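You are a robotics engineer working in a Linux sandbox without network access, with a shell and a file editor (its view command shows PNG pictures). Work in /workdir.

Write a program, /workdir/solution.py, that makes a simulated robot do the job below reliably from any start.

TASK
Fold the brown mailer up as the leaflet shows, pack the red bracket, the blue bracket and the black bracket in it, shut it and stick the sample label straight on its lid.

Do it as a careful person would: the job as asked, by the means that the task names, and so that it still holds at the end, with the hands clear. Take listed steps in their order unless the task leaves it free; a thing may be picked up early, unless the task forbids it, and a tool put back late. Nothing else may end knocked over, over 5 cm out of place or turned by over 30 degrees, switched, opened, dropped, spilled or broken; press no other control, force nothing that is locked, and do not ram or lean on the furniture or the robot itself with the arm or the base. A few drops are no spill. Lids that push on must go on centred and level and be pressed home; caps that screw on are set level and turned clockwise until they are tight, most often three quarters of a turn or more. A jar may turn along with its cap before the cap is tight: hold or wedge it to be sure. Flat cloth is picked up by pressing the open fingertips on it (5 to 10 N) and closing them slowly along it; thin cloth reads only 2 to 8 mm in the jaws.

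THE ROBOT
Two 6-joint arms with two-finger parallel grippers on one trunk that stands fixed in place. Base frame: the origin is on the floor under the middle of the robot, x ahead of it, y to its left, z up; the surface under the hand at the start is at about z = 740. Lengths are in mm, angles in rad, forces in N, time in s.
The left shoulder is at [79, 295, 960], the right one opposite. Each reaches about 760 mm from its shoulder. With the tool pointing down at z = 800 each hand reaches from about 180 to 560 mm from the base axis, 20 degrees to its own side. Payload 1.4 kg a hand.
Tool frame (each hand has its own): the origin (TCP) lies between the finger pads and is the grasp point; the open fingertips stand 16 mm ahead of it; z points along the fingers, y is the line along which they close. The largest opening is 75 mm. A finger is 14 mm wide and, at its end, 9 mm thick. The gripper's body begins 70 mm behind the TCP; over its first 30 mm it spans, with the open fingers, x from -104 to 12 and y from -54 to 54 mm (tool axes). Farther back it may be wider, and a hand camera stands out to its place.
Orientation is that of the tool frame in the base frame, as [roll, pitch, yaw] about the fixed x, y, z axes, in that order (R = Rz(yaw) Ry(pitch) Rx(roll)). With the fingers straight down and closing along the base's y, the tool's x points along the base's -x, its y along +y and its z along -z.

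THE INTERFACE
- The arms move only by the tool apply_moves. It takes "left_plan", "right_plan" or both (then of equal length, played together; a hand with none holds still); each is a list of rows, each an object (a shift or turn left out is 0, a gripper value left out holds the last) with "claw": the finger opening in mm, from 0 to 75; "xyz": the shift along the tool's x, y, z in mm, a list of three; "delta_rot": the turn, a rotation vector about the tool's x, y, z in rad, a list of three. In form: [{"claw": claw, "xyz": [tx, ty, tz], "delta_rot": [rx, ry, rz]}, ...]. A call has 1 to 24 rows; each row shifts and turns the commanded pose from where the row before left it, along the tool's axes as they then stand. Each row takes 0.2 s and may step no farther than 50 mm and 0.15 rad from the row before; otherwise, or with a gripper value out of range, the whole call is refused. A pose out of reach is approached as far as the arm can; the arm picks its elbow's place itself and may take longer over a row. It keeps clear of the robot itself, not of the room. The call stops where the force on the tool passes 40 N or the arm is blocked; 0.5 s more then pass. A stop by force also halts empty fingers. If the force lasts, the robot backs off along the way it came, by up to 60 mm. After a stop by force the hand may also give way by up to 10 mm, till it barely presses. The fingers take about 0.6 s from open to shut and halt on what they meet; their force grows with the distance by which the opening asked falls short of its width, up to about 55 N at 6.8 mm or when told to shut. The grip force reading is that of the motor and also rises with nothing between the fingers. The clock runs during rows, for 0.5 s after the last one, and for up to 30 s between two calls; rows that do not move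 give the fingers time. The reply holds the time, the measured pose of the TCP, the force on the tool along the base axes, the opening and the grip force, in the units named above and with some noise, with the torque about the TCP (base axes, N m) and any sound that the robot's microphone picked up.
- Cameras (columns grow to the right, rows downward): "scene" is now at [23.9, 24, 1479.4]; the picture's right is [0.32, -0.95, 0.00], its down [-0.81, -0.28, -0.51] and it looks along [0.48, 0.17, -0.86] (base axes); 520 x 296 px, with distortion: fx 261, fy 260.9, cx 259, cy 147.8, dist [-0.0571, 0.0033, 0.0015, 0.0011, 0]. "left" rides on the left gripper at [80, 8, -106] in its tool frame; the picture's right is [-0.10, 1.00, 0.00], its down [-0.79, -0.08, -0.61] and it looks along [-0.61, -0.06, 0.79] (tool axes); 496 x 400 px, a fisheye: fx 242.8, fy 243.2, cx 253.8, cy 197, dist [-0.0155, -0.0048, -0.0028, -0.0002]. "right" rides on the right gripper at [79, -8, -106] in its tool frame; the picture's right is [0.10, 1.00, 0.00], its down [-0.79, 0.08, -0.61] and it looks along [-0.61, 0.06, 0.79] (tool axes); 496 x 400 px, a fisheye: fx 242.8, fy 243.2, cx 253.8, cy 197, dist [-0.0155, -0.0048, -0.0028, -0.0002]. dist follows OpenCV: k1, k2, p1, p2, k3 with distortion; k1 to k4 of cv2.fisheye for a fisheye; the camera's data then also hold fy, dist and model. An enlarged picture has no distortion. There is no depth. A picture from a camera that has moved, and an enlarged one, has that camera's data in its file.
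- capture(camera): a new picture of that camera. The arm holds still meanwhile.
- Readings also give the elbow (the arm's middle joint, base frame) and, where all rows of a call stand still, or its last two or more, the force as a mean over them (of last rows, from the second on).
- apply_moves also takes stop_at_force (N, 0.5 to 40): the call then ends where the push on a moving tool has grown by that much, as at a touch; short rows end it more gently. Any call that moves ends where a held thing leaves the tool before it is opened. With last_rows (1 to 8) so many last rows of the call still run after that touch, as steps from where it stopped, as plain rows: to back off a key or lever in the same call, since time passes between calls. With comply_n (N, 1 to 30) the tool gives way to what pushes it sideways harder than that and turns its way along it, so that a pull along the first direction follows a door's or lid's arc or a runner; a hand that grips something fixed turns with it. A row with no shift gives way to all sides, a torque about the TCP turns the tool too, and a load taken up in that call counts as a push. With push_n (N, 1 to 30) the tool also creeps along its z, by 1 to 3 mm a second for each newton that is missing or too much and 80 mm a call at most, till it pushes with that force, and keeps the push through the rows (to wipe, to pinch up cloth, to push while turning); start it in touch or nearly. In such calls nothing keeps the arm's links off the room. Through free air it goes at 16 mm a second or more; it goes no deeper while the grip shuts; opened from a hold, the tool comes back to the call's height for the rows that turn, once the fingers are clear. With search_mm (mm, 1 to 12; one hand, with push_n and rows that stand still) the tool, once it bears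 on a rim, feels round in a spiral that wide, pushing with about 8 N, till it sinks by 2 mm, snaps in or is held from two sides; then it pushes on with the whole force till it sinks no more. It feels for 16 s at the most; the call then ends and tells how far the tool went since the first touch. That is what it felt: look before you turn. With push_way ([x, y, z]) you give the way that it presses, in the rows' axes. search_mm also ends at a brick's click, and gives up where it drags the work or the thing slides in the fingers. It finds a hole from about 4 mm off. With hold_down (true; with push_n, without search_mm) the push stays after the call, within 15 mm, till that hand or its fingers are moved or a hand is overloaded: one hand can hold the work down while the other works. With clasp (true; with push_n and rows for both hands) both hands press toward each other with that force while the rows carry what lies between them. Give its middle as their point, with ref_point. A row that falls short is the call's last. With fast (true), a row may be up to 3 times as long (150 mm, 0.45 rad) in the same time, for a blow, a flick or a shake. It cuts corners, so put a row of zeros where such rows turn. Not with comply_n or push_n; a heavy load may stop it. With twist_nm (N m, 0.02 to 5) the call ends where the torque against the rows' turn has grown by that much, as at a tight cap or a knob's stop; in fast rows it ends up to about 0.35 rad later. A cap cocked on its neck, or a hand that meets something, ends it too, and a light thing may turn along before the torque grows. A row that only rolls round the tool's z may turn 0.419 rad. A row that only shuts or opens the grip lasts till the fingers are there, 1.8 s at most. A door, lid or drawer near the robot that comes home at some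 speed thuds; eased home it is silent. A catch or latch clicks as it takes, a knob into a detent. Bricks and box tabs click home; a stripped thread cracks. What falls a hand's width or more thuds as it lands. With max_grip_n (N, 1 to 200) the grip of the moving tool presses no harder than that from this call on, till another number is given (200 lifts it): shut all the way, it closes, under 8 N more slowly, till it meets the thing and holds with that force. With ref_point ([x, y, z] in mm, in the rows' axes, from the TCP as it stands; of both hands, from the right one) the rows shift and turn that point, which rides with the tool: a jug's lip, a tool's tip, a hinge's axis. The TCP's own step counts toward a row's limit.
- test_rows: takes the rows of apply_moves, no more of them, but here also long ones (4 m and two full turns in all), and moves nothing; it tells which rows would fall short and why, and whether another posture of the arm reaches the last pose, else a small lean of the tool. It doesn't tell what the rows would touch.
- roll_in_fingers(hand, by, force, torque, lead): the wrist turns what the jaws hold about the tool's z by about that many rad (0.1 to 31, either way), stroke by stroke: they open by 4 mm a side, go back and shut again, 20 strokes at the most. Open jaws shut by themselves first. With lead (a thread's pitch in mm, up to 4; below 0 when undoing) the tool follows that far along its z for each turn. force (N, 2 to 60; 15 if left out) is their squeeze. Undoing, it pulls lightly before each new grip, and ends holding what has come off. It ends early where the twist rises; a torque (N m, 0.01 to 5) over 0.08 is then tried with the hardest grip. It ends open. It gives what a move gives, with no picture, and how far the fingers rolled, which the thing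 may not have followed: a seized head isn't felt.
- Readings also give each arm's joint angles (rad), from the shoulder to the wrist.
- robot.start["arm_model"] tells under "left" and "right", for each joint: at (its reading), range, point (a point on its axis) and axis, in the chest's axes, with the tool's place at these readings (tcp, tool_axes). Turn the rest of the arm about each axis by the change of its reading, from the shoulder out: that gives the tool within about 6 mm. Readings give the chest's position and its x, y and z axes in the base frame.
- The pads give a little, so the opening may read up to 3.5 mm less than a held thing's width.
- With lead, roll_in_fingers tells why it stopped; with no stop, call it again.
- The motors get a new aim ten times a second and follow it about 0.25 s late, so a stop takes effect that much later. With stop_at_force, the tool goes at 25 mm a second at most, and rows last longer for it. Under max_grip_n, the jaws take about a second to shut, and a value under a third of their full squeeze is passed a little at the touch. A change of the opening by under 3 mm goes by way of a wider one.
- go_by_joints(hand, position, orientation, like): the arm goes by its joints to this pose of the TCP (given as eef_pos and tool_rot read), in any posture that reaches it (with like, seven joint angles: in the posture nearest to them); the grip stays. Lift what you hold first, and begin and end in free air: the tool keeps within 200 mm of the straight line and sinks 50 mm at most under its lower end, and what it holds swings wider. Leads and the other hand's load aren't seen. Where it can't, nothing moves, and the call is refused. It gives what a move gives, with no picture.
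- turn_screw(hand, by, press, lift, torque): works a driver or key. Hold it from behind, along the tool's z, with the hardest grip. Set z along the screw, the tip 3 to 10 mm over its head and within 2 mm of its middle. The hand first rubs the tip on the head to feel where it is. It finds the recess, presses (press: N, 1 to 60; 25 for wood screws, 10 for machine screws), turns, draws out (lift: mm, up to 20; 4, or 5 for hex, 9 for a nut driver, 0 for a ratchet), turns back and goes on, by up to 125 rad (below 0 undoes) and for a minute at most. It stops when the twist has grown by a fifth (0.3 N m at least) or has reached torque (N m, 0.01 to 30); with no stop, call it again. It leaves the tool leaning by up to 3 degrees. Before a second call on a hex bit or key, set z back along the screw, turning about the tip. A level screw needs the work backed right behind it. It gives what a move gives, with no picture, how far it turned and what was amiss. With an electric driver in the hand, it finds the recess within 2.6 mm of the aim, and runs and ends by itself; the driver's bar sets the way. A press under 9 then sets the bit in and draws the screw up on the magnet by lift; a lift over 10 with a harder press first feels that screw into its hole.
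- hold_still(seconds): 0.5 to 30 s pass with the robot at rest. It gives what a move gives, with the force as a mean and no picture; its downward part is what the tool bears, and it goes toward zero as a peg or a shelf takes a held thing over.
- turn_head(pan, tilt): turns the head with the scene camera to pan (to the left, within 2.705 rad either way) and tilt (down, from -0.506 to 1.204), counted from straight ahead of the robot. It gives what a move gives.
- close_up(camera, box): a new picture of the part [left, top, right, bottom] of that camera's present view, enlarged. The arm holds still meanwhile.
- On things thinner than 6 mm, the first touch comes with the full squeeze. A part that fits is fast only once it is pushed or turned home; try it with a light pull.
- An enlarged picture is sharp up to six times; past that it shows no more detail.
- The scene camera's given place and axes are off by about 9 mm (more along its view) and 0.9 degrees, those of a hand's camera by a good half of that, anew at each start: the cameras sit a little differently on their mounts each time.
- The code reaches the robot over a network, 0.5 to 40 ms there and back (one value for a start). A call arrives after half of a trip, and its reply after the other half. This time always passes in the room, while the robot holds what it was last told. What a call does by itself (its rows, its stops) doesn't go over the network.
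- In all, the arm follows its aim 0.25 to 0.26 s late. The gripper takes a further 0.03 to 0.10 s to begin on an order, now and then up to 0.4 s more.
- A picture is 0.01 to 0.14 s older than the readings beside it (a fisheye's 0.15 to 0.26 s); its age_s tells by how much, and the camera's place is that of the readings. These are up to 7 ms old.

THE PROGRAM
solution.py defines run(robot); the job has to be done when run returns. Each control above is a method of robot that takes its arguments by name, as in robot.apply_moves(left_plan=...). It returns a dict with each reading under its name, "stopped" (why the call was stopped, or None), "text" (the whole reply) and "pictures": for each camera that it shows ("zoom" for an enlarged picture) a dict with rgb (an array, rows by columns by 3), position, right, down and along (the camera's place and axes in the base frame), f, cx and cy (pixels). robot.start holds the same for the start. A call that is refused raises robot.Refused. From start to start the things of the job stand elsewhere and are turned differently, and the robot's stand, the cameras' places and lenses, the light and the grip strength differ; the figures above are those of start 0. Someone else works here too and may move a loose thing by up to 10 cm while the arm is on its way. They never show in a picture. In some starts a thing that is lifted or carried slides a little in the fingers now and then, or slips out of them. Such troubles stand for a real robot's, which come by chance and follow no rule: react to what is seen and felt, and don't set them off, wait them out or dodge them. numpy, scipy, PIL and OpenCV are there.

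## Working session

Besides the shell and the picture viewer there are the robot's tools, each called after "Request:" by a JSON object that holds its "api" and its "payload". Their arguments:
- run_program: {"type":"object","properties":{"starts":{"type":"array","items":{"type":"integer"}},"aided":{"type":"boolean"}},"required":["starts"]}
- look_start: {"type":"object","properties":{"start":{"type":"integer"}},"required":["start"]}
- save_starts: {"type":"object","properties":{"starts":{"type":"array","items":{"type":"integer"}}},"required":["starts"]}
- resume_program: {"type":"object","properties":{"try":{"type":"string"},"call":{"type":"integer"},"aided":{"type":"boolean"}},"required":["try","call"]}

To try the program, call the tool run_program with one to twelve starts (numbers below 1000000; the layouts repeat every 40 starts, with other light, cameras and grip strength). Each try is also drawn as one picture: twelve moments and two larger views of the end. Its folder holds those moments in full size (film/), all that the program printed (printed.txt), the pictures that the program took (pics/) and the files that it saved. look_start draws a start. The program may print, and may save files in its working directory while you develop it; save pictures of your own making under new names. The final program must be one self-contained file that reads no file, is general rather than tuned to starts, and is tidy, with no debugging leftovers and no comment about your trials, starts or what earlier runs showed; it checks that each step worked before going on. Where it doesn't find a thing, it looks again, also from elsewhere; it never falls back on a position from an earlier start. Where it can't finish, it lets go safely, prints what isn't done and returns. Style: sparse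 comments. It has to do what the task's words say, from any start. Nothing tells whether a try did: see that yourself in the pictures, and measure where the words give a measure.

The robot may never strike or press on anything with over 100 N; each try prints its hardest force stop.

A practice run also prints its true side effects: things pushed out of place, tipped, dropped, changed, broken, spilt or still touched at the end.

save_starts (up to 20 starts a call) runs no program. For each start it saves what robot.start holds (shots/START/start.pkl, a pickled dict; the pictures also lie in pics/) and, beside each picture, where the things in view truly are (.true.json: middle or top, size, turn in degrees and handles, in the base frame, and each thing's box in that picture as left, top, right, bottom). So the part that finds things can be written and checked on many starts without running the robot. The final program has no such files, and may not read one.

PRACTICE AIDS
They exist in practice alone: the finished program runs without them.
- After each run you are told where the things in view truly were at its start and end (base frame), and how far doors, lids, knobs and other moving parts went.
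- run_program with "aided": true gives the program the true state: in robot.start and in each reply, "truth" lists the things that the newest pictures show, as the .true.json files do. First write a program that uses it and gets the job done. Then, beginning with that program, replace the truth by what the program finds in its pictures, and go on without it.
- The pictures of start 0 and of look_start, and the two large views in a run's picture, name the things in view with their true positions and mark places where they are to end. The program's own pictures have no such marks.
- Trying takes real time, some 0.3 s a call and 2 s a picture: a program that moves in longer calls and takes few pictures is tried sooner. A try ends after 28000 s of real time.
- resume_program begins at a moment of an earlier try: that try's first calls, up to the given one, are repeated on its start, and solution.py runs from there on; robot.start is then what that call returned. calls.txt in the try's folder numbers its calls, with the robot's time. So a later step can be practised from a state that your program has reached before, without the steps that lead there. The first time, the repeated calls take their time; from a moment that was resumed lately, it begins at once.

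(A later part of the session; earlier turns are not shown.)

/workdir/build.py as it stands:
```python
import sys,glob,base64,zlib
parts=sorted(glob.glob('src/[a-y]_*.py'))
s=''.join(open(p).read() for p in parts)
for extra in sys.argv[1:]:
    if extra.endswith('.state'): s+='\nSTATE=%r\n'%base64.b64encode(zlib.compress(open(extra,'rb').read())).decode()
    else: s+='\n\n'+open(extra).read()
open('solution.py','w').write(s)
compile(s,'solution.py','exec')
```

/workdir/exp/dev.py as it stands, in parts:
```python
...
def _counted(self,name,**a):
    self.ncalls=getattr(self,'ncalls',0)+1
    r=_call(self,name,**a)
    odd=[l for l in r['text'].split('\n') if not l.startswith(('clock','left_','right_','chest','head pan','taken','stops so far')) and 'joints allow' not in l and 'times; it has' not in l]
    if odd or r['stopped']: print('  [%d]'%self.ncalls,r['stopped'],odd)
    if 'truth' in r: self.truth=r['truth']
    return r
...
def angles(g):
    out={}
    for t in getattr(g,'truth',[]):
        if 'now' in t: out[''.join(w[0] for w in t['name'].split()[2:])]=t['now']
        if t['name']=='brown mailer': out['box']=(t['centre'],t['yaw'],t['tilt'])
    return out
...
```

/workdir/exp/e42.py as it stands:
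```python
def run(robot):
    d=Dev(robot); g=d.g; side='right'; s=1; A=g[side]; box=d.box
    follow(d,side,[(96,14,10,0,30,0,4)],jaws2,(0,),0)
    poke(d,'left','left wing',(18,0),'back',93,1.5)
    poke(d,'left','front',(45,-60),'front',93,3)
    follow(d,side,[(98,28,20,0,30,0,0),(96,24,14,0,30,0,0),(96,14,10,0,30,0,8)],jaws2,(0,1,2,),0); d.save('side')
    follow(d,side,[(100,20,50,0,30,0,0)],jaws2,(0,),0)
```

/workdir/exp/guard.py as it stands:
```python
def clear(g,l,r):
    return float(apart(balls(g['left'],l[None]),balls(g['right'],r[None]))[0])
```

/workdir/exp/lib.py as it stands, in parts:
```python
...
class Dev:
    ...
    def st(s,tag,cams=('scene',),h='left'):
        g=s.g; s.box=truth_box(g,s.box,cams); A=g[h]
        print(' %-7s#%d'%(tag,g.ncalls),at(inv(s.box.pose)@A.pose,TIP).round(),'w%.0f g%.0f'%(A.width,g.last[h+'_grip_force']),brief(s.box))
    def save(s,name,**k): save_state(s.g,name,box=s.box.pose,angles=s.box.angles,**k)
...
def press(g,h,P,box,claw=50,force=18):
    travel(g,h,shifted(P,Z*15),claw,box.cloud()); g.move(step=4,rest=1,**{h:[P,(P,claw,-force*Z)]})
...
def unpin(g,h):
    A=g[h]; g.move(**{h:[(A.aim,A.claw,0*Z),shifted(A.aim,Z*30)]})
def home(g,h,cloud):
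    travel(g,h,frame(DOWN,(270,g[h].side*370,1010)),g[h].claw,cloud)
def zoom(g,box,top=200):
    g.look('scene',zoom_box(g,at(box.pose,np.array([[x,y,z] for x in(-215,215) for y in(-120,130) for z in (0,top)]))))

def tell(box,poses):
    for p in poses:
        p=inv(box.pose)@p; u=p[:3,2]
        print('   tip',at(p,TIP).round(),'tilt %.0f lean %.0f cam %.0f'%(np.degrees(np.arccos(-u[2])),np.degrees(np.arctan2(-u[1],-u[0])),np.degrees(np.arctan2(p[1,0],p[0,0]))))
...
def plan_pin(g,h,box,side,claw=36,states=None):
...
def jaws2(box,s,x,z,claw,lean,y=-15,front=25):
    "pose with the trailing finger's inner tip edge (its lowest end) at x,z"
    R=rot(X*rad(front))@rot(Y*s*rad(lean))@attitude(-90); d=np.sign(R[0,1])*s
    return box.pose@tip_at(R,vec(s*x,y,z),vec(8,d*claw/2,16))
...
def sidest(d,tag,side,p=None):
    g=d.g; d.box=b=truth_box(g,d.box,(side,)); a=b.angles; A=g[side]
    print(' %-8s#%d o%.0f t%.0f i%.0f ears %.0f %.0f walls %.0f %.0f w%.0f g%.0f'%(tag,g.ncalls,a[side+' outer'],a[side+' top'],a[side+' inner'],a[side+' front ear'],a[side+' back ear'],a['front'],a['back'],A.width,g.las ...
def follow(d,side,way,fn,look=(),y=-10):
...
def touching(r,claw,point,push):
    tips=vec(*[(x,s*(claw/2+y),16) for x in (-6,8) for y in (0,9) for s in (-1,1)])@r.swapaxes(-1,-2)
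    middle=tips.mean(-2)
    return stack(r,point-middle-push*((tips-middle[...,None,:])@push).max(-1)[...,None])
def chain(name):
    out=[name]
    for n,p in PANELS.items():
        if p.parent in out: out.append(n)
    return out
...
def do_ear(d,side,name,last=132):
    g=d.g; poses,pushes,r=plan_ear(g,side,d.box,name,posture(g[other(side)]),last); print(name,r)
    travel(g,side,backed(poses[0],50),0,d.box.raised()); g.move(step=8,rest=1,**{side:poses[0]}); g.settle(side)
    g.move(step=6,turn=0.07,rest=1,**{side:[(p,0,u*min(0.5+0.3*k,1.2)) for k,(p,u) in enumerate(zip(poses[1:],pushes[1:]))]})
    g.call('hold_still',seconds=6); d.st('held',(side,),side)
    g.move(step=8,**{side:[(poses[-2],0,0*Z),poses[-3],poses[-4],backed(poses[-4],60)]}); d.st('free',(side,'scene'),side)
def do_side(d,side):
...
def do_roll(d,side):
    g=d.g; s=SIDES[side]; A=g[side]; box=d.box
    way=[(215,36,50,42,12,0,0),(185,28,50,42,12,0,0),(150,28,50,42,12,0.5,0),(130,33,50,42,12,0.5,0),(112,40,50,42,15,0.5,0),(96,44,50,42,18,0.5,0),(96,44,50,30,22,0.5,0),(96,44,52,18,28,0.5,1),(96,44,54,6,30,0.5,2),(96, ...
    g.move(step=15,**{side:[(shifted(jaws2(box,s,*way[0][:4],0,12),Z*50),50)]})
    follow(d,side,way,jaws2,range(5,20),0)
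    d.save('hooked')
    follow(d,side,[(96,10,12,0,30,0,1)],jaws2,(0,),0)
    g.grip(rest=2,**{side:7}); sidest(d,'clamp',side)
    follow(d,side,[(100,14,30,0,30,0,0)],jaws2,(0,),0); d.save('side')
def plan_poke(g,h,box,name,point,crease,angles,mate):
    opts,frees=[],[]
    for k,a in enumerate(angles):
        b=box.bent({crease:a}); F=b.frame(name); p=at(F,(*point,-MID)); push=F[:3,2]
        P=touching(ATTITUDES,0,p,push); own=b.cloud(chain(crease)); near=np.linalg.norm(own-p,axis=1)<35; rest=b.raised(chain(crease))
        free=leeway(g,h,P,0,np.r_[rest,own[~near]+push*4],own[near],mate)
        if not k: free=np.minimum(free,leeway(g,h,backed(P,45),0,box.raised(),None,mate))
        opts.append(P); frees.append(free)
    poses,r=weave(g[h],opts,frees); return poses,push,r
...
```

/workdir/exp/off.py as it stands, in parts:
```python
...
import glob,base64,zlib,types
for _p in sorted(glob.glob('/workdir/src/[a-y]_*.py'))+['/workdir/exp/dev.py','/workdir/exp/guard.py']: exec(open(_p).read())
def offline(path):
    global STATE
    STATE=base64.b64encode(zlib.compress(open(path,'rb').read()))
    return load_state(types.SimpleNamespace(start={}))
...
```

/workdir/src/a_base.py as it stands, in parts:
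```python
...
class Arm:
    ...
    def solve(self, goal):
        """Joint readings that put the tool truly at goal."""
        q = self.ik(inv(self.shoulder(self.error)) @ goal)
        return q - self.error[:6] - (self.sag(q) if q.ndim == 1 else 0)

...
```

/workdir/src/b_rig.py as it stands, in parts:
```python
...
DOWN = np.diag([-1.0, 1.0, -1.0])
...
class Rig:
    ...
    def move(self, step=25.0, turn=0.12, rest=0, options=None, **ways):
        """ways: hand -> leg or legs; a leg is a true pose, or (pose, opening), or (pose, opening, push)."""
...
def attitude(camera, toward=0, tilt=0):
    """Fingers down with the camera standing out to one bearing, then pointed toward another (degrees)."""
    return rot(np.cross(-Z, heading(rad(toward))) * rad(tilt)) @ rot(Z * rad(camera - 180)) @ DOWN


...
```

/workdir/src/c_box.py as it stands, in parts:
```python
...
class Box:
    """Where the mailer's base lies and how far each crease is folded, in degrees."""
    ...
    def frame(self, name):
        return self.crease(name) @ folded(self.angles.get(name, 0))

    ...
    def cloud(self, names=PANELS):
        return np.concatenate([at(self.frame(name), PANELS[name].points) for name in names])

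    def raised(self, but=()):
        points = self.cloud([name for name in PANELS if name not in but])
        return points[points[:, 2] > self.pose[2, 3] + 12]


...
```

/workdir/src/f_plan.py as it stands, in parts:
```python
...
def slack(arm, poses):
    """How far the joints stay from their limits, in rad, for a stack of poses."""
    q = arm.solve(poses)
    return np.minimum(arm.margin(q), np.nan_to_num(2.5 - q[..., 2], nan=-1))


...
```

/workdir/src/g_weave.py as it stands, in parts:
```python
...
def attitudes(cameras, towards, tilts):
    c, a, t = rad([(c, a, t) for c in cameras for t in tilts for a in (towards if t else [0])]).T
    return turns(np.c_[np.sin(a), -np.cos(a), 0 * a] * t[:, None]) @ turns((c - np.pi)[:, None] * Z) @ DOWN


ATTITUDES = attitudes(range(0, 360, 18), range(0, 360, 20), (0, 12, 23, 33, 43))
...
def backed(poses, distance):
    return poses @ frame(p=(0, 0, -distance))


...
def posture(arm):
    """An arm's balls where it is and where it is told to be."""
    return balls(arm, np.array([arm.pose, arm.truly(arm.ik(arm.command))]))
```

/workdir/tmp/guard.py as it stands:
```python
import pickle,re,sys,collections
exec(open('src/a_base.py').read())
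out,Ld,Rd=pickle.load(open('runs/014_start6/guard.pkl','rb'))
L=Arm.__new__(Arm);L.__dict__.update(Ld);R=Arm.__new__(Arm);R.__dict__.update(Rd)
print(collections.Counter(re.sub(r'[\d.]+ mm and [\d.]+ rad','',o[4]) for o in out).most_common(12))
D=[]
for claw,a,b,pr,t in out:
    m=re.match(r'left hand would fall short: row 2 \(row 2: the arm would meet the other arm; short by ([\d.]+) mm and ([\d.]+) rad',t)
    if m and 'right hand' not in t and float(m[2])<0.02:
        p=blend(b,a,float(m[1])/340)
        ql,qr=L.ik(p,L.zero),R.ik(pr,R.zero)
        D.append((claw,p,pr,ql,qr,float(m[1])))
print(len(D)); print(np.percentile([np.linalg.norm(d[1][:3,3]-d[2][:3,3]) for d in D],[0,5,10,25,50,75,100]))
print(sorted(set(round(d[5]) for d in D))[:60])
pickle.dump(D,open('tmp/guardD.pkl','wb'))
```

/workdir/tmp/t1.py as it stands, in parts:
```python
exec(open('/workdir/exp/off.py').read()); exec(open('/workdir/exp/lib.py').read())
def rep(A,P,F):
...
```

Request:
{"api": "resume_program", "payload": {"try": "082_start6", "call": 380, "aided": true}}

```text
start 6: the program crashed; ended at 518 s after 2 calls; force stops 0; side effects: sample box is still touched; sample box right side is still touched; sample box right inner is still touched; picture: runs/083_start6/film.png
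truly, at the start (base frame, mm): brown mailer middle [451.0, 53.0, 741.0], turned -86.0 degrees; red bracket middle [473.0, -246.0, 758.0], turned -1.0 degrees; brown mailer inside top [455.0, 53.0, 743.0], turned -86.0 degrees; blue bracket middle [364.0, -201.0, 758.0], turned 106.0 degrees; black bracket middle [401.0, -269.0, 758.0], turned -48.0 degrees; sample label middle [614.0, -165.0, 815.0], turned -74.0 degrees; brown mailer front wall middle [367.0, 46.0, 741.0], turned to 0.0 degrees (shut 90.0, open 0.0); brown mailer right front ear middle [376.0, -68.0, 741.0], turned to -0.0 degrees (shut 90.0, open 0.0); brown mailer right inner wall middle [466.0, -134.0, 741.0], turned to 0.0 degrees (shut 90.0, open 0.0); brown mailer left front ear middle [359.0, 161.0, 741.0], turned to -0.0 degrees (shut 90.0, open 0.0); pallet bracket middle [420.0, -373.0, 762.0], turned -93.0 degrees; brown mailer right wall top middle [463.0, -102.0, 741.0], turned to 0.0 degrees (shut 90.0, open 0.0); brown mailer right outer wall middle [461.0, -70.0, 741.0], turned to -0.0 degrees (shut 90.0, open 0.0); pallet bracket middle [420.0, -427.0, 762.0], turned -90.0 degrees; brown mailer left outer wall middle [442.0, 175.0, 741.0], turned to -0.0 degrees (shut 90.0, open 0.0); pallet bracket middle [520.0, -373.0, 762.0], turned -88.0 degrees
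truly, at the end (base frame, mm): brown mailer middle [397.0, 139.0, 741.0], turned -100.0 degrees; red bracket middle [473.0, -246.0, 758.0], turned -1.0 degrees; brown mailer inside top [401.0, 138.0, 743.0], turned -100.0 degrees; blue bracket middle [364.0, -201.0, 758.0], turned 106.0 degrees; black bracket middle [401.0, -269.0, 758.0], turned -48.0 degrees; sample label middle [614.0, -165.0, 815.0], turned -74.0 degrees; brown mailer right outer wall middle [381.0, 47.0, 771.0], turned to 89.6 degrees (shut 90.0, open 0.0); brown mailer right inner wall middle [383.0, 54.0, 772.0], turned to 102.0 degrees (shut 90.0, open 0.0); brown mailer right front ear middle [347.0, 56.0, 772.0], turned to 89.5 degrees (shut 90.0, open 0.0); brown mailer right wall top middle [382.0, 50.0, 800.0], turned to 77.8 degrees (shut 90.0, open 0.0); brown mailer right back ear middle [417.0, 44.0, 772.0], turned to 89.5 degrees (shut 90.0, open 0.0); brown mailer front wall middle [338.0, 149.0, 770.0], turned to 83.1 degrees (shut 90.0, open 0.0); brown mailer back wall middle [456.0, 129.0, 770.0], turned to 83.1 degrees (shut 90.0, open 0.0); brown mailer right lid wing middle [452.0, 25.0, 854.0], turned to -7.8 degrees (shut 90.0, open 0.0); brown mailer lid middle [466.0, 127.0, 854.0], turned to -0.3 degrees (shut 90.0, open 0.0); brown mailer left front ear middle [355.0, 263.0, 769.0], turned to -4.9 degrees (shut 90.0, open 0.0)
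truly, parts that move: brown mailer front wall turns from 90 (shut) to 0 (open) degrees: 0 at the start, 0 to 83.1 on the way, 83.1 at the end; brown mailer right front ear turns from 90 (shut) to 0 (open) degrees: -0 at the start, -0 to 90.1 on the way, 89.5 at the end; brown mailer right inner wall turns from 90 (shut) to 0 (open) degrees: 0 at the start, 0 to 109 on the way, 102 at the end; brown mailer left front ear turns from 90 (shut) to 0 (open) degrees: -0 at the start, -4.9 to -0 on the way, -4.9 at the end; brown mailer right wall top turns from 90 (shut) to 0 (open) degrees: 0 at the start, 0 to 77.9 on the way, 77.8 at the end; brown mailer right outer wall turns from 90 (shut) to 0 (open) degrees: -0 at the start, -0 to 90.4 on the way, 89.6 at the end; brown mailer left outer wall turns from 90 (shut) to 0 (open) degrees: -0 at the start, -0 to 0.3 on the way, 0.2 at the end; brown mailer right back ear turns from 90 (shut) to 0 (open) degrees: 89.5 at the start, 89.2 to 90.2 on the way, 89.5 at the end
 96,14   #382 o90 t78 i102 ears 90 90 walls 83 83 w10 g1 [  2.  -6. -11.]
left wing -2.027599334716797
   tip [-101.  103.  118.] tilt 12 lean -160 cam -63
   tip [-101.   62.  127.] tilt 12 lean 160 cam -63
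Traceback (most recent call last):
  File "solution.py", line 1222, in run
    poke(d,'left','left wing',(18,0),'back',93,1.5)
    ~~~~^^^^^^^^^^^^^^^^^^^^^^^^^^^^^^^^^^^^^^^^^^^
  File "solution.py", line 1215, in poke
    travel(g,h,backed(poses[0],45),0,b.raised()); g.move(step=8,rest=1,**{h:poses[0]}); g.settle(h); g.move(step=4,rest=2,**{h:(poses[1],0,push*force)}); sidest(d,'pushed',other(h))
    ~~~~~~^^^^^^^^^^^^^^^^^^^^^^^^^^^^^^^^^^^^^^
  File "solution.py", line 888, in travel
    rig.move(step=45, turn=0.14, rest=1, **{hand: [(p, claw) for p in best[1]]})
    ~~~~~~~~^^^^^^^^^^^^^^^^^^^^^^^^^^^^^^^^^^^^^^^^^^^^^^^^^^^^^^^^^^^^^^^^^^^^
  File "solution.py", line 334, in move
    paths[hand] += [(self[hand].order(blend(a, b, s), fa + s * (fb - fa)), ca + s * (cb - ca))
                     ~~~~~~~~~~~~~~~~^^^^^^^^^^^^^^^^^^^^^^^^^^^^^^^^^^^^
  File "solution.py", line 204, in order
    raise Failed("a pose is out of the %s arm's reach" % self.hand)
<run_path>.Failed: a pose is out of the left arm's reach
```

```bash
cd /workdir; python3 - <<'EOF'
import re
s=open('exp/lib.py').read()
s=s.replace("P=touching(ATTITUDES,0,p,push); own=b.cloud(chain(crease))","P=touching(WIDE,0,p,push); own=b.cloud(chain(crease))")
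s=s.replace("def plan_poke(","WIDE=attitudes(range(0,360,24),range(0,360,15),(15,30,45,60,75,90))\ndef plan_poke(")
open('exp/lib.py','w').write(s)
EOF
python3 - <<'EOF'
exec(open('/workdir/exp/off.py').read()); exec(open('/workdir/exp/lib.py').read())
g,e=offline('/workdir/runs/082_start6/cl.state'); b=Box(e['box'],e['angles'])
print(g['left'].limits)
for n,p in (('left wing',(25,0)),('left wing',(20,-30)),('left back ear',(25,-15)),('left back ear',(25,15))):
    poses,push,r=plan_poke(g,'left',b,n,p,'back',(73,93),posture(g['right'])); print(n,r); tell(b,poses)
EOF
```

```text
[[-2.58  3.02]
 [-1.54  2.06]
 [ 0.03  3.05]
 [-1.54  1.54]
 [ 0.03  3.11]
 [-2.06  2.06]]
left wing 0.7509784698486328
   tip [-108.  103.  119.] tilt 15 lean -140 cam 3
   tip [-108.   61.  127.] tilt 15 lean 160 cam 4
left wing 18.379913330078125
   tip [-103.  113.  147.] tilt 15 lean -155 cam 28
   tip [-103.   61.  157.] tilt 15 lean 175 cam 29
left back ear -3.5904197692871094
   tip [-113.   81.   34.] tilt 45 lean -170 cam -89
   tip [-113.   68.   41.] tilt 30 lean 175 cam -93
left back ear -4.684467315673828
   tip [-113.   73.    5.] tilt 30 lean 175 cam -72
   tip [-113.   70.   11.] tilt 30 lean 175 cam -93
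```

```bash
cd /workdir; sed -i "s/(18,0),'back',93,1.5/(18,-24),'back',93,1.5/" exp/e42.py; python3 build.py exp/dev.py runs/082_start6/cl.state exp/guard.py exp/lib.py exp/e42.py
```

```text
(no output)
```

Request:
{"api": "resume_program", "payload": {"try": "082_start6", "call": 380, "aided": true}}

```text
start 6: the program ran to its end; ended at 552 s after 23 calls; force stops 0; side effects: none; picture: runs/084_start6/film.png
truly, at the start (base frame, mm): brown mailer middle [451.0, 53.0, 741.0], turned -86.0 degrees; red bracket middle [473.0, -246.0, 758.0], turned -1.0 degrees; brown mailer inside top [455.0, 53.0, 743.0], turned -86.0 degrees; blue bracket middle [364.0, -201.0, 758.0], turned 106.0 degrees; black bracket middle [401.0, -269.0, 758.0], turned -48.0 degrees; sample label middle [614.0, -165.0, 815.0], turned -74.0 degrees; brown mailer front wall middle [367.0, 46.0, 741.0], turned to 0.0 degrees (shut 90.0, open 0.0); brown mailer right front ear middle [376.0, -68.0, 741.0], turned to -0.0 degrees (shut 90.0, open 0.0); brown mailer right inner wall middle [466.0, -134.0, 741.0], turned to 0.0 degrees (shut 90.0, open 0.0); brown mailer left front ear middle [359.0, 161.0, 741.0], turned to -0.0 degrees (shut 90.0, open 0.0); pallet bracket middle [420.0, -373.0, 762.0], turned -93.0 degrees; brown mailer right wall top middle [463.0, -102.0, 741.0], turned to 0.0 degrees (shut 90.0, open 0.0); brown mailer right outer wall middle [461.0, -70.0, 741.0], turned to -0.0 degrees (shut 90.0, open 0.0); pallet bracket middle [420.0, -427.0, 762.0], turned -90.0 degrees; brown mailer left outer wall middle [442.0, 175.0, 741.0], turned to -0.0 degrees (shut 90.0, open 0.0); pallet bracket middle [520.0, -373.0, 762.0], turned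 -88.0 degrees
truly, at the end (base frame, mm): brown mailer middle [403.0, 140.0, 741.0], turned -102.0 degrees; red bracket middle [473.0, -246.0, 758.0], turned -1.0 degrees; brown mailer inside top [407.0, 139.0, 743.0], turned -102.0 degrees; blue bracket middle [364.0, -201.0, 758.0], turned 106.0 degrees; black bracket middle [401.0, -269.0, 758.0], turned -48.0 degrees; sample label middle [614.0, -165.0, 815.0], turned -74.0 degrees; brown mailer right inner wall middle [386.0, 55.0, 772.0], turned to 98.9 degrees (shut 90.0, open 0.0); brown mailer right outer wall middle [384.0, 48.0, 771.0], turned to 89.6 degrees (shut 90.0, open 0.0); brown mailer right wall top middle [385.0, 52.0, 800.0], turned to 80.3 degrees (shut 90.0, open 0.0); brown mailer right front ear middle [352.0, 58.0, 771.0], turned to 89.5 degrees (shut 90.0, open 0.0); brown mailer left front ear middle [368.0, 264.0, 769.0], turned to -4.9 degrees (shut 90.0, open 0.0); brown mailer front wall middle [346.0, 152.0, 770.0], turned to 86.5 degrees (shut 90.0, open 0.0); brown mailer back wall middle [462.0, 128.0, 770.0], turned to 83.4 degrees (shut 90.0, open 0.0); brown mailer right lid wing middle [453.0, 24.0, 854.0], turned to -7.8 degrees (shut 90.0, open 0.0); brown mailer left outer wall middle [428.0, 260.0, 742.0], turned to 0.0 degrees (shut 90.0, open 0.0); brown mailer lid middle [471.0, 126.0, 854.0], turned to 0.4 degrees (shut 90.0, open 0.0)
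truly, parts that move: brown mailer front wall turns from 90 (shut) to 0 (open) degrees: 0 at the start, 0 to 86.5 on the way, 86.5 at the end; brown mailer right front ear turns from 90 (shut) to 0 (open) degrees: -0 at the start, -0 to 90.3 on the way, 89.5 at the end; brown mailer right inner wall turns from 90 (shut) to 0 (open) degrees: 0 at the start, 0 to 102.4 on the way, 98.9 at the end; brown mailer left front ear turns from 90 (shut) to 0 (open) degrees: -0 at the start, -4.9 to -0 on the way, -4.9 at the end; brown mailer right wall top turns from 90 (shut) to 0 (open) degrees: 0 at the start, 0 to 80.5 on the way, 80.3 at the end; brown mailer right outer wall turns from 90 (shut) to 0 (open) degrees: -0 at the start, -0 to 90.1 on the way, 89.6 at the end; brown mailer left outer wall turns from 90 (shut) to 0 (open) degrees: -0 at the start, -0 to 0.1 on the way, 0 at the end; brown mailer back wall turns from 90 (shut) to 0 (open) degrees: 83.1 at the start, 83.1 to 89.6 on the way, 83.4 at the end
 96,14   #382 o90 t78 i102 ears 90 90 walls 83 83 w10 g1 [  2.  -6. -11.]
left wing 8.188201904296875
   tip [-101.  111.  141.] tilt 30 lean -155 cam -112
   tip [-101.   61.  151.] tilt 30 lean -170 cam -113
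 pushed  #386 o90 t78 i102 ears 90 90 walls 83 90 w10 g2 
 let go  #388 o90 t78 i102 ears 90 90 walls 83 85 w10 g1 
front 6.744411468505859
   tip [-60. -82.  41.] tilt 30 lean -171 cam 29
   tip [-60. -67.  47.] tilt 30 lean -171 cam 29
 pushed  #393 o90 t78 i102 ears 90 90 walls 86 84 w10 g4 
  [394] stopped in row 5 (right hand): the held thing left the tool; the commanded pose is now the measured one ['stopped in row 5 (right hand): the held thing left the tool; the commanded pose is now the measured one']
 let go  #395 o90 t78 i102 ears 90 90 walls 86 84 w10 g1 
 98,28   #397 o90 t78 i102 ears 90 90 walls 86 84 w20 g0 [-6.  2.  1.]
 96,24   #399 o90 t78 i102 ears 90 90 walls 86 84 w14 g0 [-5.  1. -1.]
  [400] None ['heard: click, click']
 96,14   #401 o90 t80 i100 ears 90 90 walls 86 83 w10 g0 [  2.  -7. -12.]
STATE side call 401
 100,20  #403 o90 t80 i99 ears 90 90 walls 86 83 w50 g0 [-8.  2.  2.]
```

```bash
cd /workdir
cat > exp/e43.py <<'EOF'
def run(robot):
    d=Dev(robot); g=d.g; side='right'; s=1; A=g[side]; box=d.box
    sidest(d,'start',side)
    for k in range(8):
        follow(d,side,[(99,30,28,-3,30,0,0),(99,30,12,-6,30,0,0),(97,14,12,-6,30,0,8)],jaws2,(2,),0)
        if d.box.angles['right top']>=80: break
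    follow(d,side,[(100,20,50,0,30,0,0)],jaws2,(0,),0); d.save('side')
EOF
python3 build.py exp/dev.py runs/078_start6/hooked.state exp/guard.py exp/lib.py exp/e43.py
```

```text
(no output)
```

Request:
{"api": "resume_program", "payload": {"try": "078_start6", "call": 353, "aided": true}}

```text
start 6: the program ran to its end; ended at 526 s after 34 calls; force stops 0; side effects: sample box left front ear is still touched; picture: runs/085_start6/film.png
truly, at the start (base frame, mm): brown mailer middle [451.0, 53.0, 741.0], turned -86.0 degrees; red bracket middle [473.0, -246.0, 758.0], turned -1.0 degrees; brown mailer inside top [455.0, 53.0, 743.0], turned -86.0 degrees; blue bracket middle [364.0, -201.0, 758.0], turned 106.0 degrees; black bracket middle [401.0, -269.0, 758.0], turned -48.0 degrees; sample label middle [614.0, -165.0, 815.0], turned -74.0 degrees; brown mailer front wall middle [367.0, 46.0, 741.0], turned to 0.0 degrees (shut 90.0, open 0.0); brown mailer right front ear middle [376.0, -68.0, 741.0], turned to -0.0 degrees (shut 90.0, open 0.0); brown mailer right inner wall middle [466.0, -134.0, 741.0], turned to 0.0 degrees (shut 90.0, open 0.0); brown mailer left front ear middle [359.0, 161.0, 741.0], turned to -0.0 degrees (shut 90.0, open 0.0); pallet bracket middle [420.0, -373.0, 762.0], turned -93.0 degrees; brown mailer right wall top middle [463.0, -102.0, 741.0], turned to 0.0 degrees (shut 90.0, open 0.0); brown mailer right outer wall middle [461.0, -70.0, 741.0], turned to -0.0 degrees (shut 90.0, open 0.0); pallet bracket middle [420.0, -427.0, 762.0], turned -90.0 degrees; brown mailer left outer wall middle [442.0, 175.0, 741.0], turned to -0.0 degrees (shut 90.0, open 0.0); pallet bracket middle [520.0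, -373.0, 762.0], turned -88.0 degrees
truly, at the end (base frame, mm): brown mailer middle [415.0, 183.0, 741.0], turned -105.0 degrees; red bracket middle [473.0, -246.0, 758.0], turned -1.0 degrees; brown mailer inside top [419.0, 182.0, 743.0], turned -105.0 degrees; blue bracket middle [364.0, -201.0, 758.0], turned 106.0 degrees; black bracket middle [401.0, -269.0, 758.0], turned -48.0 degrees; sample label middle [614.0, -165.0, 815.0], turned -74.0 degrees; brown mailer right inner wall middle [393.0, 99.0, 772.0], turned to 100.0 degrees (shut 90.0, open 0.0); brown mailer right outer wall middle [391.0, 92.0, 771.0], turned to 89.6 degrees (shut 90.0, open 0.0); brown mailer right wall top middle [392.0, 95.0, 800.0], turned to 79.1 degrees (shut 90.0, open 0.0); brown mailer right front ear middle [358.0, 104.0, 772.0], turned to 89.4 degrees (shut 90.0, open 0.0); brown mailer right back ear middle [426.0, 87.0, 772.0], turned to 89.4 degrees (shut 90.0, open 0.0); brown mailer left outer wall middle [446.0, 301.0, 742.0], turned to 0.3 degrees (shut 90.0, open 0.0); brown mailer front wall middle [357.0, 198.0, 770.0], turned to 83.4 degrees (shut 90.0, open 0.0); brown mailer left front ear middle [384.0, 309.0, 769.0], turned to -5.6 degrees (shut 90.0, open 0.0); brown mailer back wall middle [473.0, 168.0, 770.0], turned to 83.4 degrees (shut 90.0, open 0.0); brown mailer left back ear middle [505.0, 277.0, 769.0], turned to -9.4 degrees (shut 90.0, open 0.0)
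truly, parts that move: brown mailer front wall turns from 90 (shut) to 0 (open) degrees: 0 at the start, 0 to 144.1 on the way, 83.4 at the end; brown mailer right front ear turns from 90 (shut) to 0 (open) degrees: -0 at the start, -16.9 to 128.1 on the way, 89.4 at the end; brown mailer right inner wall turns from 90 (shut) to 0 (open) degrees: 0 at the start, -6 to 112.5 on the way, 100 at the end; brown mailer left front ear turns from 90 (shut) to 0 (open) degrees: -0 at the start, -16.9 to -0 on the way, -5.6 at the end; brown mailer right wall top turns from 90 (shut) to 0 (open) degrees: 0 at the start, 0 to 91.7 on the way, 79.1 at the end; brown mailer right outer wall turns from 90 (shut) to 0 (open) degrees: -0 at the start, -0 to 91.9 on the way, 89.6 at the end; brown mailer left outer wall turns from 90 (shut) to 0 (open) degrees: -0 at the start, -0 to 4.9 on the way, 0.3 at the end; brown mailer left lid wing turns from 90 (shut) to 0 (open) degrees: 1.3 at the start, 1.1 to 1.3 on the way, 1.1 at the end
 start   #354 o89 t63 i104 ears 89 89 walls 80 80 w19 g6 
  [356] stopped in row 3 (right hand): the held thing left the tool; the commanded pose is now the measured one ['stopped in row 3 (right hand): the held thing left the tool; the commanded pose is now the measured one']
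  [357] stopped in row 2 (right hand): the held thing left the tool; the commanded pose is now the measured one ['stopped in row 2 (right hand): the held thing left the tool; the commanded pose is now the measured one']
 97,14   #360 o90 t67 i112 ears 90 90 walls 82 80 w12 g4 [ 1. -5. -3.]
 97,14   #364 o90 t72 i108 ears 90 90 walls 83 80 w12 g4 [-0. -7. -4.]
 97,14   #368 o90 t75 i105 ears 90 90 walls 83 80 w13 g5 [-1. -4.  6.]
 97,14   #372 o90 t77 i103 ears 90 90 walls 83 80 w13 g4 [ 1. -4.  3.]
 97,14   #376 o90 t79 i102 ears 90 90 walls 83 80 w13 g5 [ 0. -3.  4.]
  [378] stopped in row 3 (right hand): the held thing left the tool; the commanded pose is now the measured one ['stopped in row 3 (right hand): the held thing left the tool; the commanded pose is now the measured one']
  [380] None ['heard: click, click']
 97,14   #381 o90 t80 i100 ears 90 90 walls 83 80 w13 g6 [-1. -3.  2.]
 97,14   #385 o90 t80 i100 ears 90 90 walls 83 80 w13 g5 [-2. -3.  4.]
 100,20  #387 o90 t79 i100 ears 89 89 walls 83 83 w50 g0 [ 1. -2. -4.]
STATE side call 387
```

```bash
cd /workdir
cat exp/e40.py; cat exp/off.py
python3 - <<'EOF'
s=open('/workdir/exp/lib.py').read()
i=s.index("    follow(d,side,[(96,10,12,0,30,0,1)]"); j=s.index("WIDE=")
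s=s[:i]+'''    for k in range(12):
        g.heard=''
        follow(d,side,[(99,30,28,-3,30,0,0),(99,30,12,-6,30,0,0),(97,14,12,-6,30,0,8)],jaws2,(2,),0)
        if 'click' in g.heard: break
    follow(d,side,[(100,20,50,0,30,0,0)],jaws2,(0,),0); d.save('side')
'''+s[j:]
open('/workdir/exp/lib.py','w').write(s)
s=open('/workdir/exp/dev.py').read()
s=s.replace("    if 'truth' in r:","    self.heard=getattr(self,'heard','')+''.join(l for l in odd if l.startswith('heard'))\n    if 'truth' in r:")
s=s.replace("if odd or r['stopped']: print('  [%d]'%self.ncalls,r['stopped'],odd)","if odd or r['stopped']: print('  [%d]'%self.ncalls,' | '.join(odd).replace('; the commanded pose is now the measured one','')[:200])")
open('/workdir/exp/dev.py','w').write(s)
EOF
```

```text
def run(robot):
    d=Dev(robot); g=d.g; g.jump('right',shifted(g['right'].aim,Z*-10)); d.st('start',('left','right','scene')); box=d.box
    states=[box.bent({n:a}) for n in ('front',) for a in (90,110,130,147)]
    Pn,f=plan_pin2(g,'right',box,states,[(x,y) for x in (50,65,110,130,150) for y in (-10,5,25)],50); print(f); tell(box,[Pn]); press(g,'right',Pn,box,50,14); d.st('pinned')
    do_wall(d,'left','front',-20); d.save('walls')
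    unpin(g,'right'); home(g,'right',d.box.cloud())
    Pn,f=plan_pin(g,'left',d.box,'right'); press(g,'left',Pn,d.box,36,17); d.st('pinned',('left','scene'))
    for n in ('front','back'): do_ear(d,'right','right %s ear'%n)
    d.save('ears'); do_side(d,'right'); do_roll(d,'right')
# offline: exec(open('exp/off.py').read()); g,e=offline('runs/008_start6/cal.state')
import glob,base64,zlib,types
for _p in sorted(glob.glob('/workdir/src/[a-y]_*.py'))+['/workdir/exp/dev.py','/workdir/exp/guard.py']: exec(open(_p).read())
def offline(path):
    global STATE
    STATE=base64.b64encode(zlib.compress(open(path,'rb').read()))
    return load_state(types.SimpleNamespace(start={}))
def reachmap(A,poses,rs=range(260,621,30),yaws=range(-180,180,15),m=0.05):
    """poses in box frame (z from table). rows r of box centre, cols yaw relative to radial"""
    P=np.array(poses); print('     '+''.join('%-4d'%y if y%45==0 else '' if y%45==15 else '  ' for y in yaws))
    for r in rs:
        T=np.array([flat(60+r,A.side*300,rad(y)) for y in yaws])
        q=A.ik(T[:,None]@P); mg=A.margin(q); mg=np.where(q[...,2]>2.45,-1,mg).min(1)
        print('%4d '%r+''.join('# ' if v>m else '. ' for v in mg))
def audit(steps,held=()):
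    for b,p,c in steps:
        rest=[n for n in PANELS if n not in held]
        d={n:min(room(p,c,b.cloud([n]),n not in held),99) for n in PANELS}
        w=min(d,key=d.get); u=-p[:3,2]
        print('  tilt %3.0f az %4.0f cam %4.0f tip %s floor %4.0f body %4.0f  %s %.0f'%(np.degrees(np.arccos(u[2])),np.degrees(np.arctan2(-u[1],-u[0])),np.degrees(np.arctan2(p[1,0],p[0,0])),at(p,TIP).round(),at(p,hand_corners(c))[:,2].min(),at(p,hand_corners(c)[48:])[:,2].min(),w,d[w]))
```

```bash
cd /workdir; cat > exp/e44.py <<'EOF'
def run(robot):
    d=Dev(robot); g=d.g; A=g['right']
    unpin(g,'left'); home(g,'left',d.box.cloud())
    g.move(step=10,right=[backed(A.aim,70)]); d.st('start',('left','right','scene'),'right'); box=d.box
    Pn,f=plan_pin(g,'right',box,'left'); print(f); tell(box,[Pn]); press(g,'right',Pn,box,36,17); d.st('pinned',('left','scene'),'right')
    for n in ('front','back'): do_ear(d,'left','left %s ear'%n)
    d.save('ears'); do_side(d,'left'); do_roll(d,'left')
EOF
python3 build.py exp/dev.py runs/085_start6/side.state exp/guard.py exp/lib.py exp/e44.py
```

```text
(no output)
```

Request:
{"api": "resume_program", "payload": {"try": "085_start6", "call": 387, "aided": true}}

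```text
start 6: the program crashed; ended at 642 s after 50 calls; force stops 0; side effects: sample box is still touched; picture: runs/086_start6/film.png
truly, at the start (base frame, mm): brown mailer middle [451.0, 53.0, 741.0], turned -86.0 degrees; red bracket middle [473.0, -246.0, 758.0], turned -1.0 degrees; brown mailer inside top [455.0, 53.0, 743.0], turned -86.0 degrees; blue bracket middle [364.0, -201.0, 758.0], turned 106.0 degrees; black bracket middle [401.0, -269.0, 758.0], turned -48.0 degrees; sample label middle [614.0, -165.0, 815.0], turned -74.0 degrees; brown mailer front wall middle [367.0, 46.0, 741.0], turned to 0.0 degrees (shut 90.0, open 0.0); brown mailer right front ear middle [376.0, -68.0, 741.0], turned to -0.0 degrees (shut 90.0, open 0.0); brown mailer right inner wall middle [466.0, -134.0, 741.0], turned to 0.0 degrees (shut 90.0, open 0.0); brown mailer left front ear middle [359.0, 161.0, 741.0], turned to -0.0 degrees (shut 90.0, open 0.0); pallet bracket middle [420.0, -373.0, 762.0], turned -93.0 degrees; brown mailer right wall top middle [463.0, -102.0, 741.0], turned to 0.0 degrees (shut 90.0, open 0.0); brown mailer right outer wall middle [461.0, -70.0, 741.0], turned to -0.0 degrees (shut 90.0, open 0.0); pallet bracket middle [420.0, -427.0, 762.0], turned -90.0 degrees; brown mailer left outer wall middle [442.0, 175.0, 741.0], turned to -0.0 degrees (shut 90.0, open 0.0); pallet bracket middle [520.0, -373.0, 762.0], turned -88.0 degrees
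truly, at the end (base frame, mm): brown mailer middle [412.0, 174.0, 741.0], turned -103.0 degrees; red bracket middle [473.0, -246.0, 758.0], turned -1.0 degrees; brown mailer inside top [416.0, 173.0, 743.0], turned -103.0 degrees; blue bracket middle [364.0, -201.0, 758.0], turned 106.0 degrees; black bracket middle [401.0, -269.0, 758.0], turned -48.0 degrees; sample label middle [614.0, -165.0, 815.0], turned -74.0 degrees; brown mailer right inner wall middle [393.0, 90.0, 772.0], turned to 100.7 degrees (shut 90.0, open 0.0); brown mailer right outer wall middle [392.0, 83.0, 771.0], turned to 89.6 degrees (shut 90.0, open 0.0); brown mailer right front ear middle [358.0, 94.0, 772.0], turned to 89.4 degrees (shut 90.0, open 0.0); brown mailer left inner wall middle [446.0, 324.0, 807.0], turned to -1.4 degrees (shut 90.0, open 0.0); brown mailer front wall middle [354.0, 187.0, 770.0], turned to 83.4 degrees (shut 90.0, open 0.0); brown mailer right wall top middle [392.0, 86.0, 800.0], turned to 78.5 degrees (shut 90.0, open 0.0); brown mailer back wall middle [471.0, 161.0, 770.0], turned to 83.4 degrees (shut 90.0, open 0.0); brown mailer left wall top middle [443.0, 313.0, 778.0], turned to 36.1 degrees (shut 90.0, open 0.0); brown mailer left lid wing middle [503.0, 259.0, 855.0], turned to 1.0 degrees (shut 90.0, open 0.0); brown mailer left front ear middle [398.0, 275.0, 772.0], turned to 76.0 degrees (shut 90.0, open 0.0)
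truly, parts that move: brown mailer front wall turns from 90 (shut) to 0 (open) degrees: 0 at the start, 0 to 83.4 on the way, 83.4 at the end; brown mailer right front ear turns from 90 (shut) to 0 (open) degrees: -0 at the start, -0 to 90.6 on the way, 89.4 at the end; brown mailer right inner wall turns from 90 (shut) to 0 (open) degrees: 0 at the start, 0 to 112.5 on the way, 100.7 at the end; brown mailer left front ear turns from 90 (shut) to 0 (open) degrees: -0 at the start, -11.5 to 129.8 on the way, 76 at the end; brown mailer right wall top turns from 90 (shut) to 0 (open) degrees: 0 at the start, 0 to 79.4 on the way, 78.5 at the end; brown mailer right outer wall turns from 90 (shut) to 0 (open) degrees: -0 at the start, -0 to 90.4 on the way, 89.6 at the end; brown mailer left outer wall turns from 90 (shut) to 0 (open) degrees: -0 at the start, -0 to 64.7 on the way, 34.5 at the end; brown mailer right back ear turns from 90 (shut) to 0 (open) degrees: 89.3 at the start, 89.2 to 90.6 on the way, 89.5 at the end
  [389] left hand out of reach, approached as far as the arm can: row 15 (row 15: joint 4 at its end (1 is at the shoulder); short by 20.0 mm and 0.105 rad)
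 start  #393 [ 73. -32.  76.] w50 g0 (416 173 -105 t0) front=83 back=83 lfe=-6 lbe=-9 ro=90 rt=78 ri=101 rfe=89 rbe=89 rw=-8
14.016042709350586
   tip [30. -5.  6.] tilt 26 lean -0 cam -0
 pinned #398 [36. -8. -0.] w36 g0 (416 173 -105 t0) front=83 back=83 lfe=-6 lbe=-9 ro=90 rt=78 ri=101 rfe=89 rbe=89 rw=-8
left front ear 13.085066795349121
  [399] the left forearm leant on something, up to 10 N
 held   #404 [-75. -26.  11.] w0 g42 (416 173 -105 t0) front=83 back=83 lfe=130 lbe=-9 ro=90 rt=78 ri=101 rfe=89 rbe=89 rw=-8
 free   #407 [-123.  -29.   70.] w0 g42 (416 173 -105 t0) front=83 back=83 lfe=76 lbe=-9 ro=90 rt=78 ri=101 rfe=89 rbe=89 rw=-8
left back ear -0.9244785308837891
 held   #413 [-75.  28.  13.] w0 g41 (416 173 -105 t0) front=83 back=83 lfe=76 lbe=131 ro=90 rt=78 ri=101 rfe=89 rbe=89 rw=-8
 free   #416 [-131.   10.   68.] w0 g41 (416 173 -105 t0) front=83 back=83 lfe=76 lbe=76 ro=90 rt=78 ri=101 rfe=89 rbe=89 rw=-8
STATE ears call 416
 142,48  #426 o-0 t84 i11 ears 76 76 walls 83 83 w0 g42 [-5.  1.  5.]
 lift    #432 o64 t23 i-7 ears 76 76 walls 83 83 w2 g54 
 free    #437 o64 t36 i-1 ears 76 76 walls 83 83 w40 g0 
STATE raised call 437
Traceback (most recent call last):
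  File "solution.py", line 1229, in run
    d.save('ears'); do_side(d,'left'); do_roll(d,'left')
                                       ~~~~~~~^^^^^^^^^^
  File "solution.py", line 1199, in do_roll
    g.move(step=15,**{side:[(shifted(jaws2(box,s,*way[0][:4],0,12),Z*50),50)]})
    ~~~~~~^^^^^^^^^^^^^^^^^^^^^^^^^^^^^^^^^^^^^^^^^^^^^^^^^^^^^^^^^^^^^^^^^^^^^
  File "solution.py", line 334, in move
    paths[hand] += [(self[hand].order(blend(a, b, s), fa + s * (fb - fa)), ca + s * (cb - ca))
                     ~~~~~~~~~~~~~~~~^^^^^^^^^^^^^^^^^^^^^^^^^^^^^^^^^^^^
  File "solution.py", line 204, in order
    raise Failed("a pose is out of the %s arm's reach" % self.hand)
<run_path>.Failed: a pose is out of the left arm's reach
```

```bash
cd /workdir; python3 - <<'EOF'
exec(open('/workdir/exp/off.py').read()); exec(open('/workdir/exp/lib.py').read())
g,e=offline('/workdir/runs/086_start6/raised.state'); b=Box(e['box'],e['angles']); A=g['left']
way=[(215,86,50,42),(215,36,50,42),(185,28,50,42),(150,28,50,42),(112,40,50,42),(96,44,50,42),(96,44,50,30),(96,44,54,6),(97,14,12,-6)]
for w in way: print(w,[round(float(slack(A,jaws2(b,-1,*w,0,f)[None])[0]),2) for f in (0,12,20,30,38)])
for p in ((270,370,1010),(300,370,960),(260,380,930),(220,420,930)): print(p,A.solve(frame(DOWN,p)), A.solve(frame(attitude(200,20,25),p)))
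EOF
grep -n "" runs/086_start6/calls.txt | sed -n 395,402p; ls runs/086_start6/film
```

```text
(215, 86, 50, 42) [-1.0, -0.05, 0.14, 0.32, 0.45]
(215, 36, 50, 42) [-1.0, 0.1, 0.28, 0.46, 0.57]
(185, 28, 50, 42) [-0.06, 0.26, 0.43, 0.62, 0.56]
(150, 28, 50, 42) [0.11, 0.4, 0.57, 0.63, 0.56]
(112, 40, 50, 42) [0.23, 0.51, 0.69, 0.63, 0.54]
(96, 44, 50, 42) [0.27, 0.55, 0.71, 0.63, 0.49]
(96, 44, 50, 30) [0.44, 0.74, 0.67, 0.46, 0.31]
(96, 44, 54, 6) [0.62, 0.7, 0.51, 0.29, 0.12]
(97, 14, 12, -6) [0.74, 0.65, 0.46, 0.25, 0.09]
(270, 370, 1010) [-0.27 -0.01  1.72  1.45  1.54 -0.31] [-0.32 -0.4   2.05  1.08  1.56 -0.01]
(300, 370, 960) [-0.25  0.1   1.81  1.26  1.54 -0.28] [-0.28 -0.3   2.18  0.85  1.57  0.03]
(260, 380, 930) [-0.32 -0.02  2.05  1.13  1.54 -0.35] [-0.38 -0.43  2.38  0.78  1.53 -0.07]
(220, 420, 930) [-0.53 -0.09  2.12  1.14  1.54 -0.56] [-0.69 -0.49  2.41  0.83  1.41 -0.35]
395:395 541.2 s apply_moves
396:396 543.7 s apply_moves
397:397 543.7 s capture
398:398 543.7 s capture
399:399 554.5 s apply_moves
400:400 556.6 s apply_moves
401:401 562.0 s apply_moves
402:402 562.9 s apply_moves
00_490s.png
01_516s.png
02_516s.png
03_534s.png
04_544s.png
05_573s.png
06_573s.png
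07_573s.png
08_599s.png
09_632s.png
10_632s.png
11_642s.png
```

View /workdir/runs/086_start6/film.png

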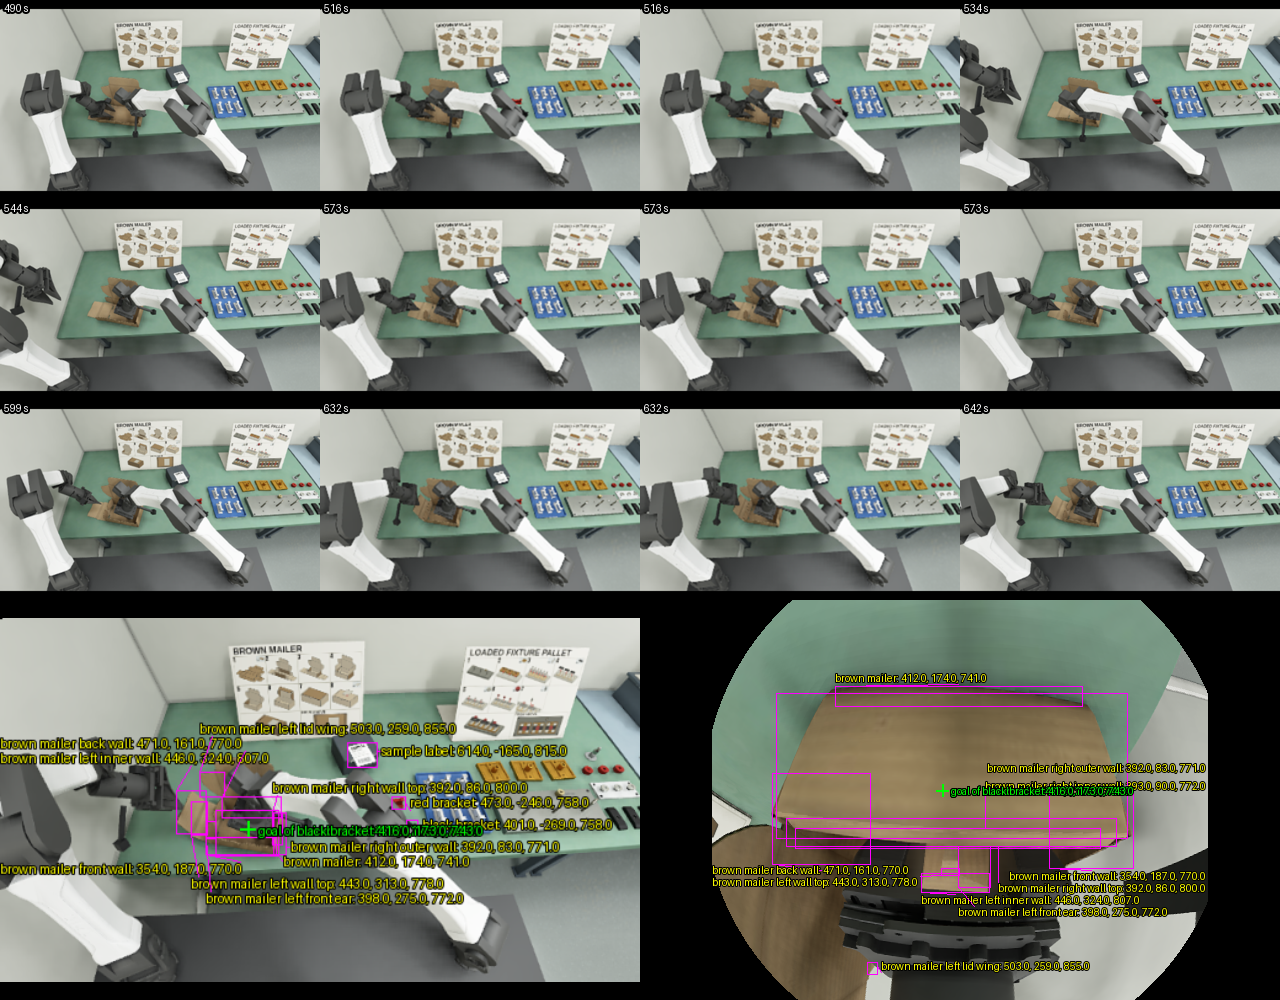

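```bash
cd /workdir; python3 - <<'EOF'
s=open('/workdir/exp/lib.py').read()
s=s.replace("way=[(215,36,50,42,12,0,0),(185,28,50,42,12,0,0),(150,28,50,42,12,0.5,0),(130,33,50,42,12,0.5,0),(112,40,50,42,15,0.5,0),(96,44,50,42,18,0.5,0)","way=[(215,36,50,42,20,0,0),(185,28,50,42,18,0,0),(150,28,50,42,15,0.5,0),(130,33,50,42,15,0.5,0),(112,40,50,42,15,0.5,0),(96,44,50,42,18,0.5,0)")
s=s.replace("jaws2(box,s,*way[0][:4],0,12),Z*50","jaws2(box,s,*way[0][:4],0,20),Z*50")
s=s.replace("frame(DOWN,(270,g[h].side*370,1010))","frame(attitude(180+g[h].side*20,g[h].side*20,20),(270,g[h].side*380,960))")
open('/workdir/exp/lib.py','w').write(s)
EOF
cat > exp/e45.py <<'EOF'
def run(robot):
    d=Dev(robot); g=d.g; do_roll(d,'left')
    g.move(step=10,left=[backed(g['left'].aim,75)]); home(g,'left',d.box.cloud())
    unpin(g,'right'); home(g,'right',d.box.cloud()); d.st('done',('left','scene')); zoom(g,d.box); d.save('tray')
EOF
python3 build.py exp/dev.py runs/086_start6/raised.state exp/guard.py exp/lib.py exp/e45.py
```

```text
(no output)
```

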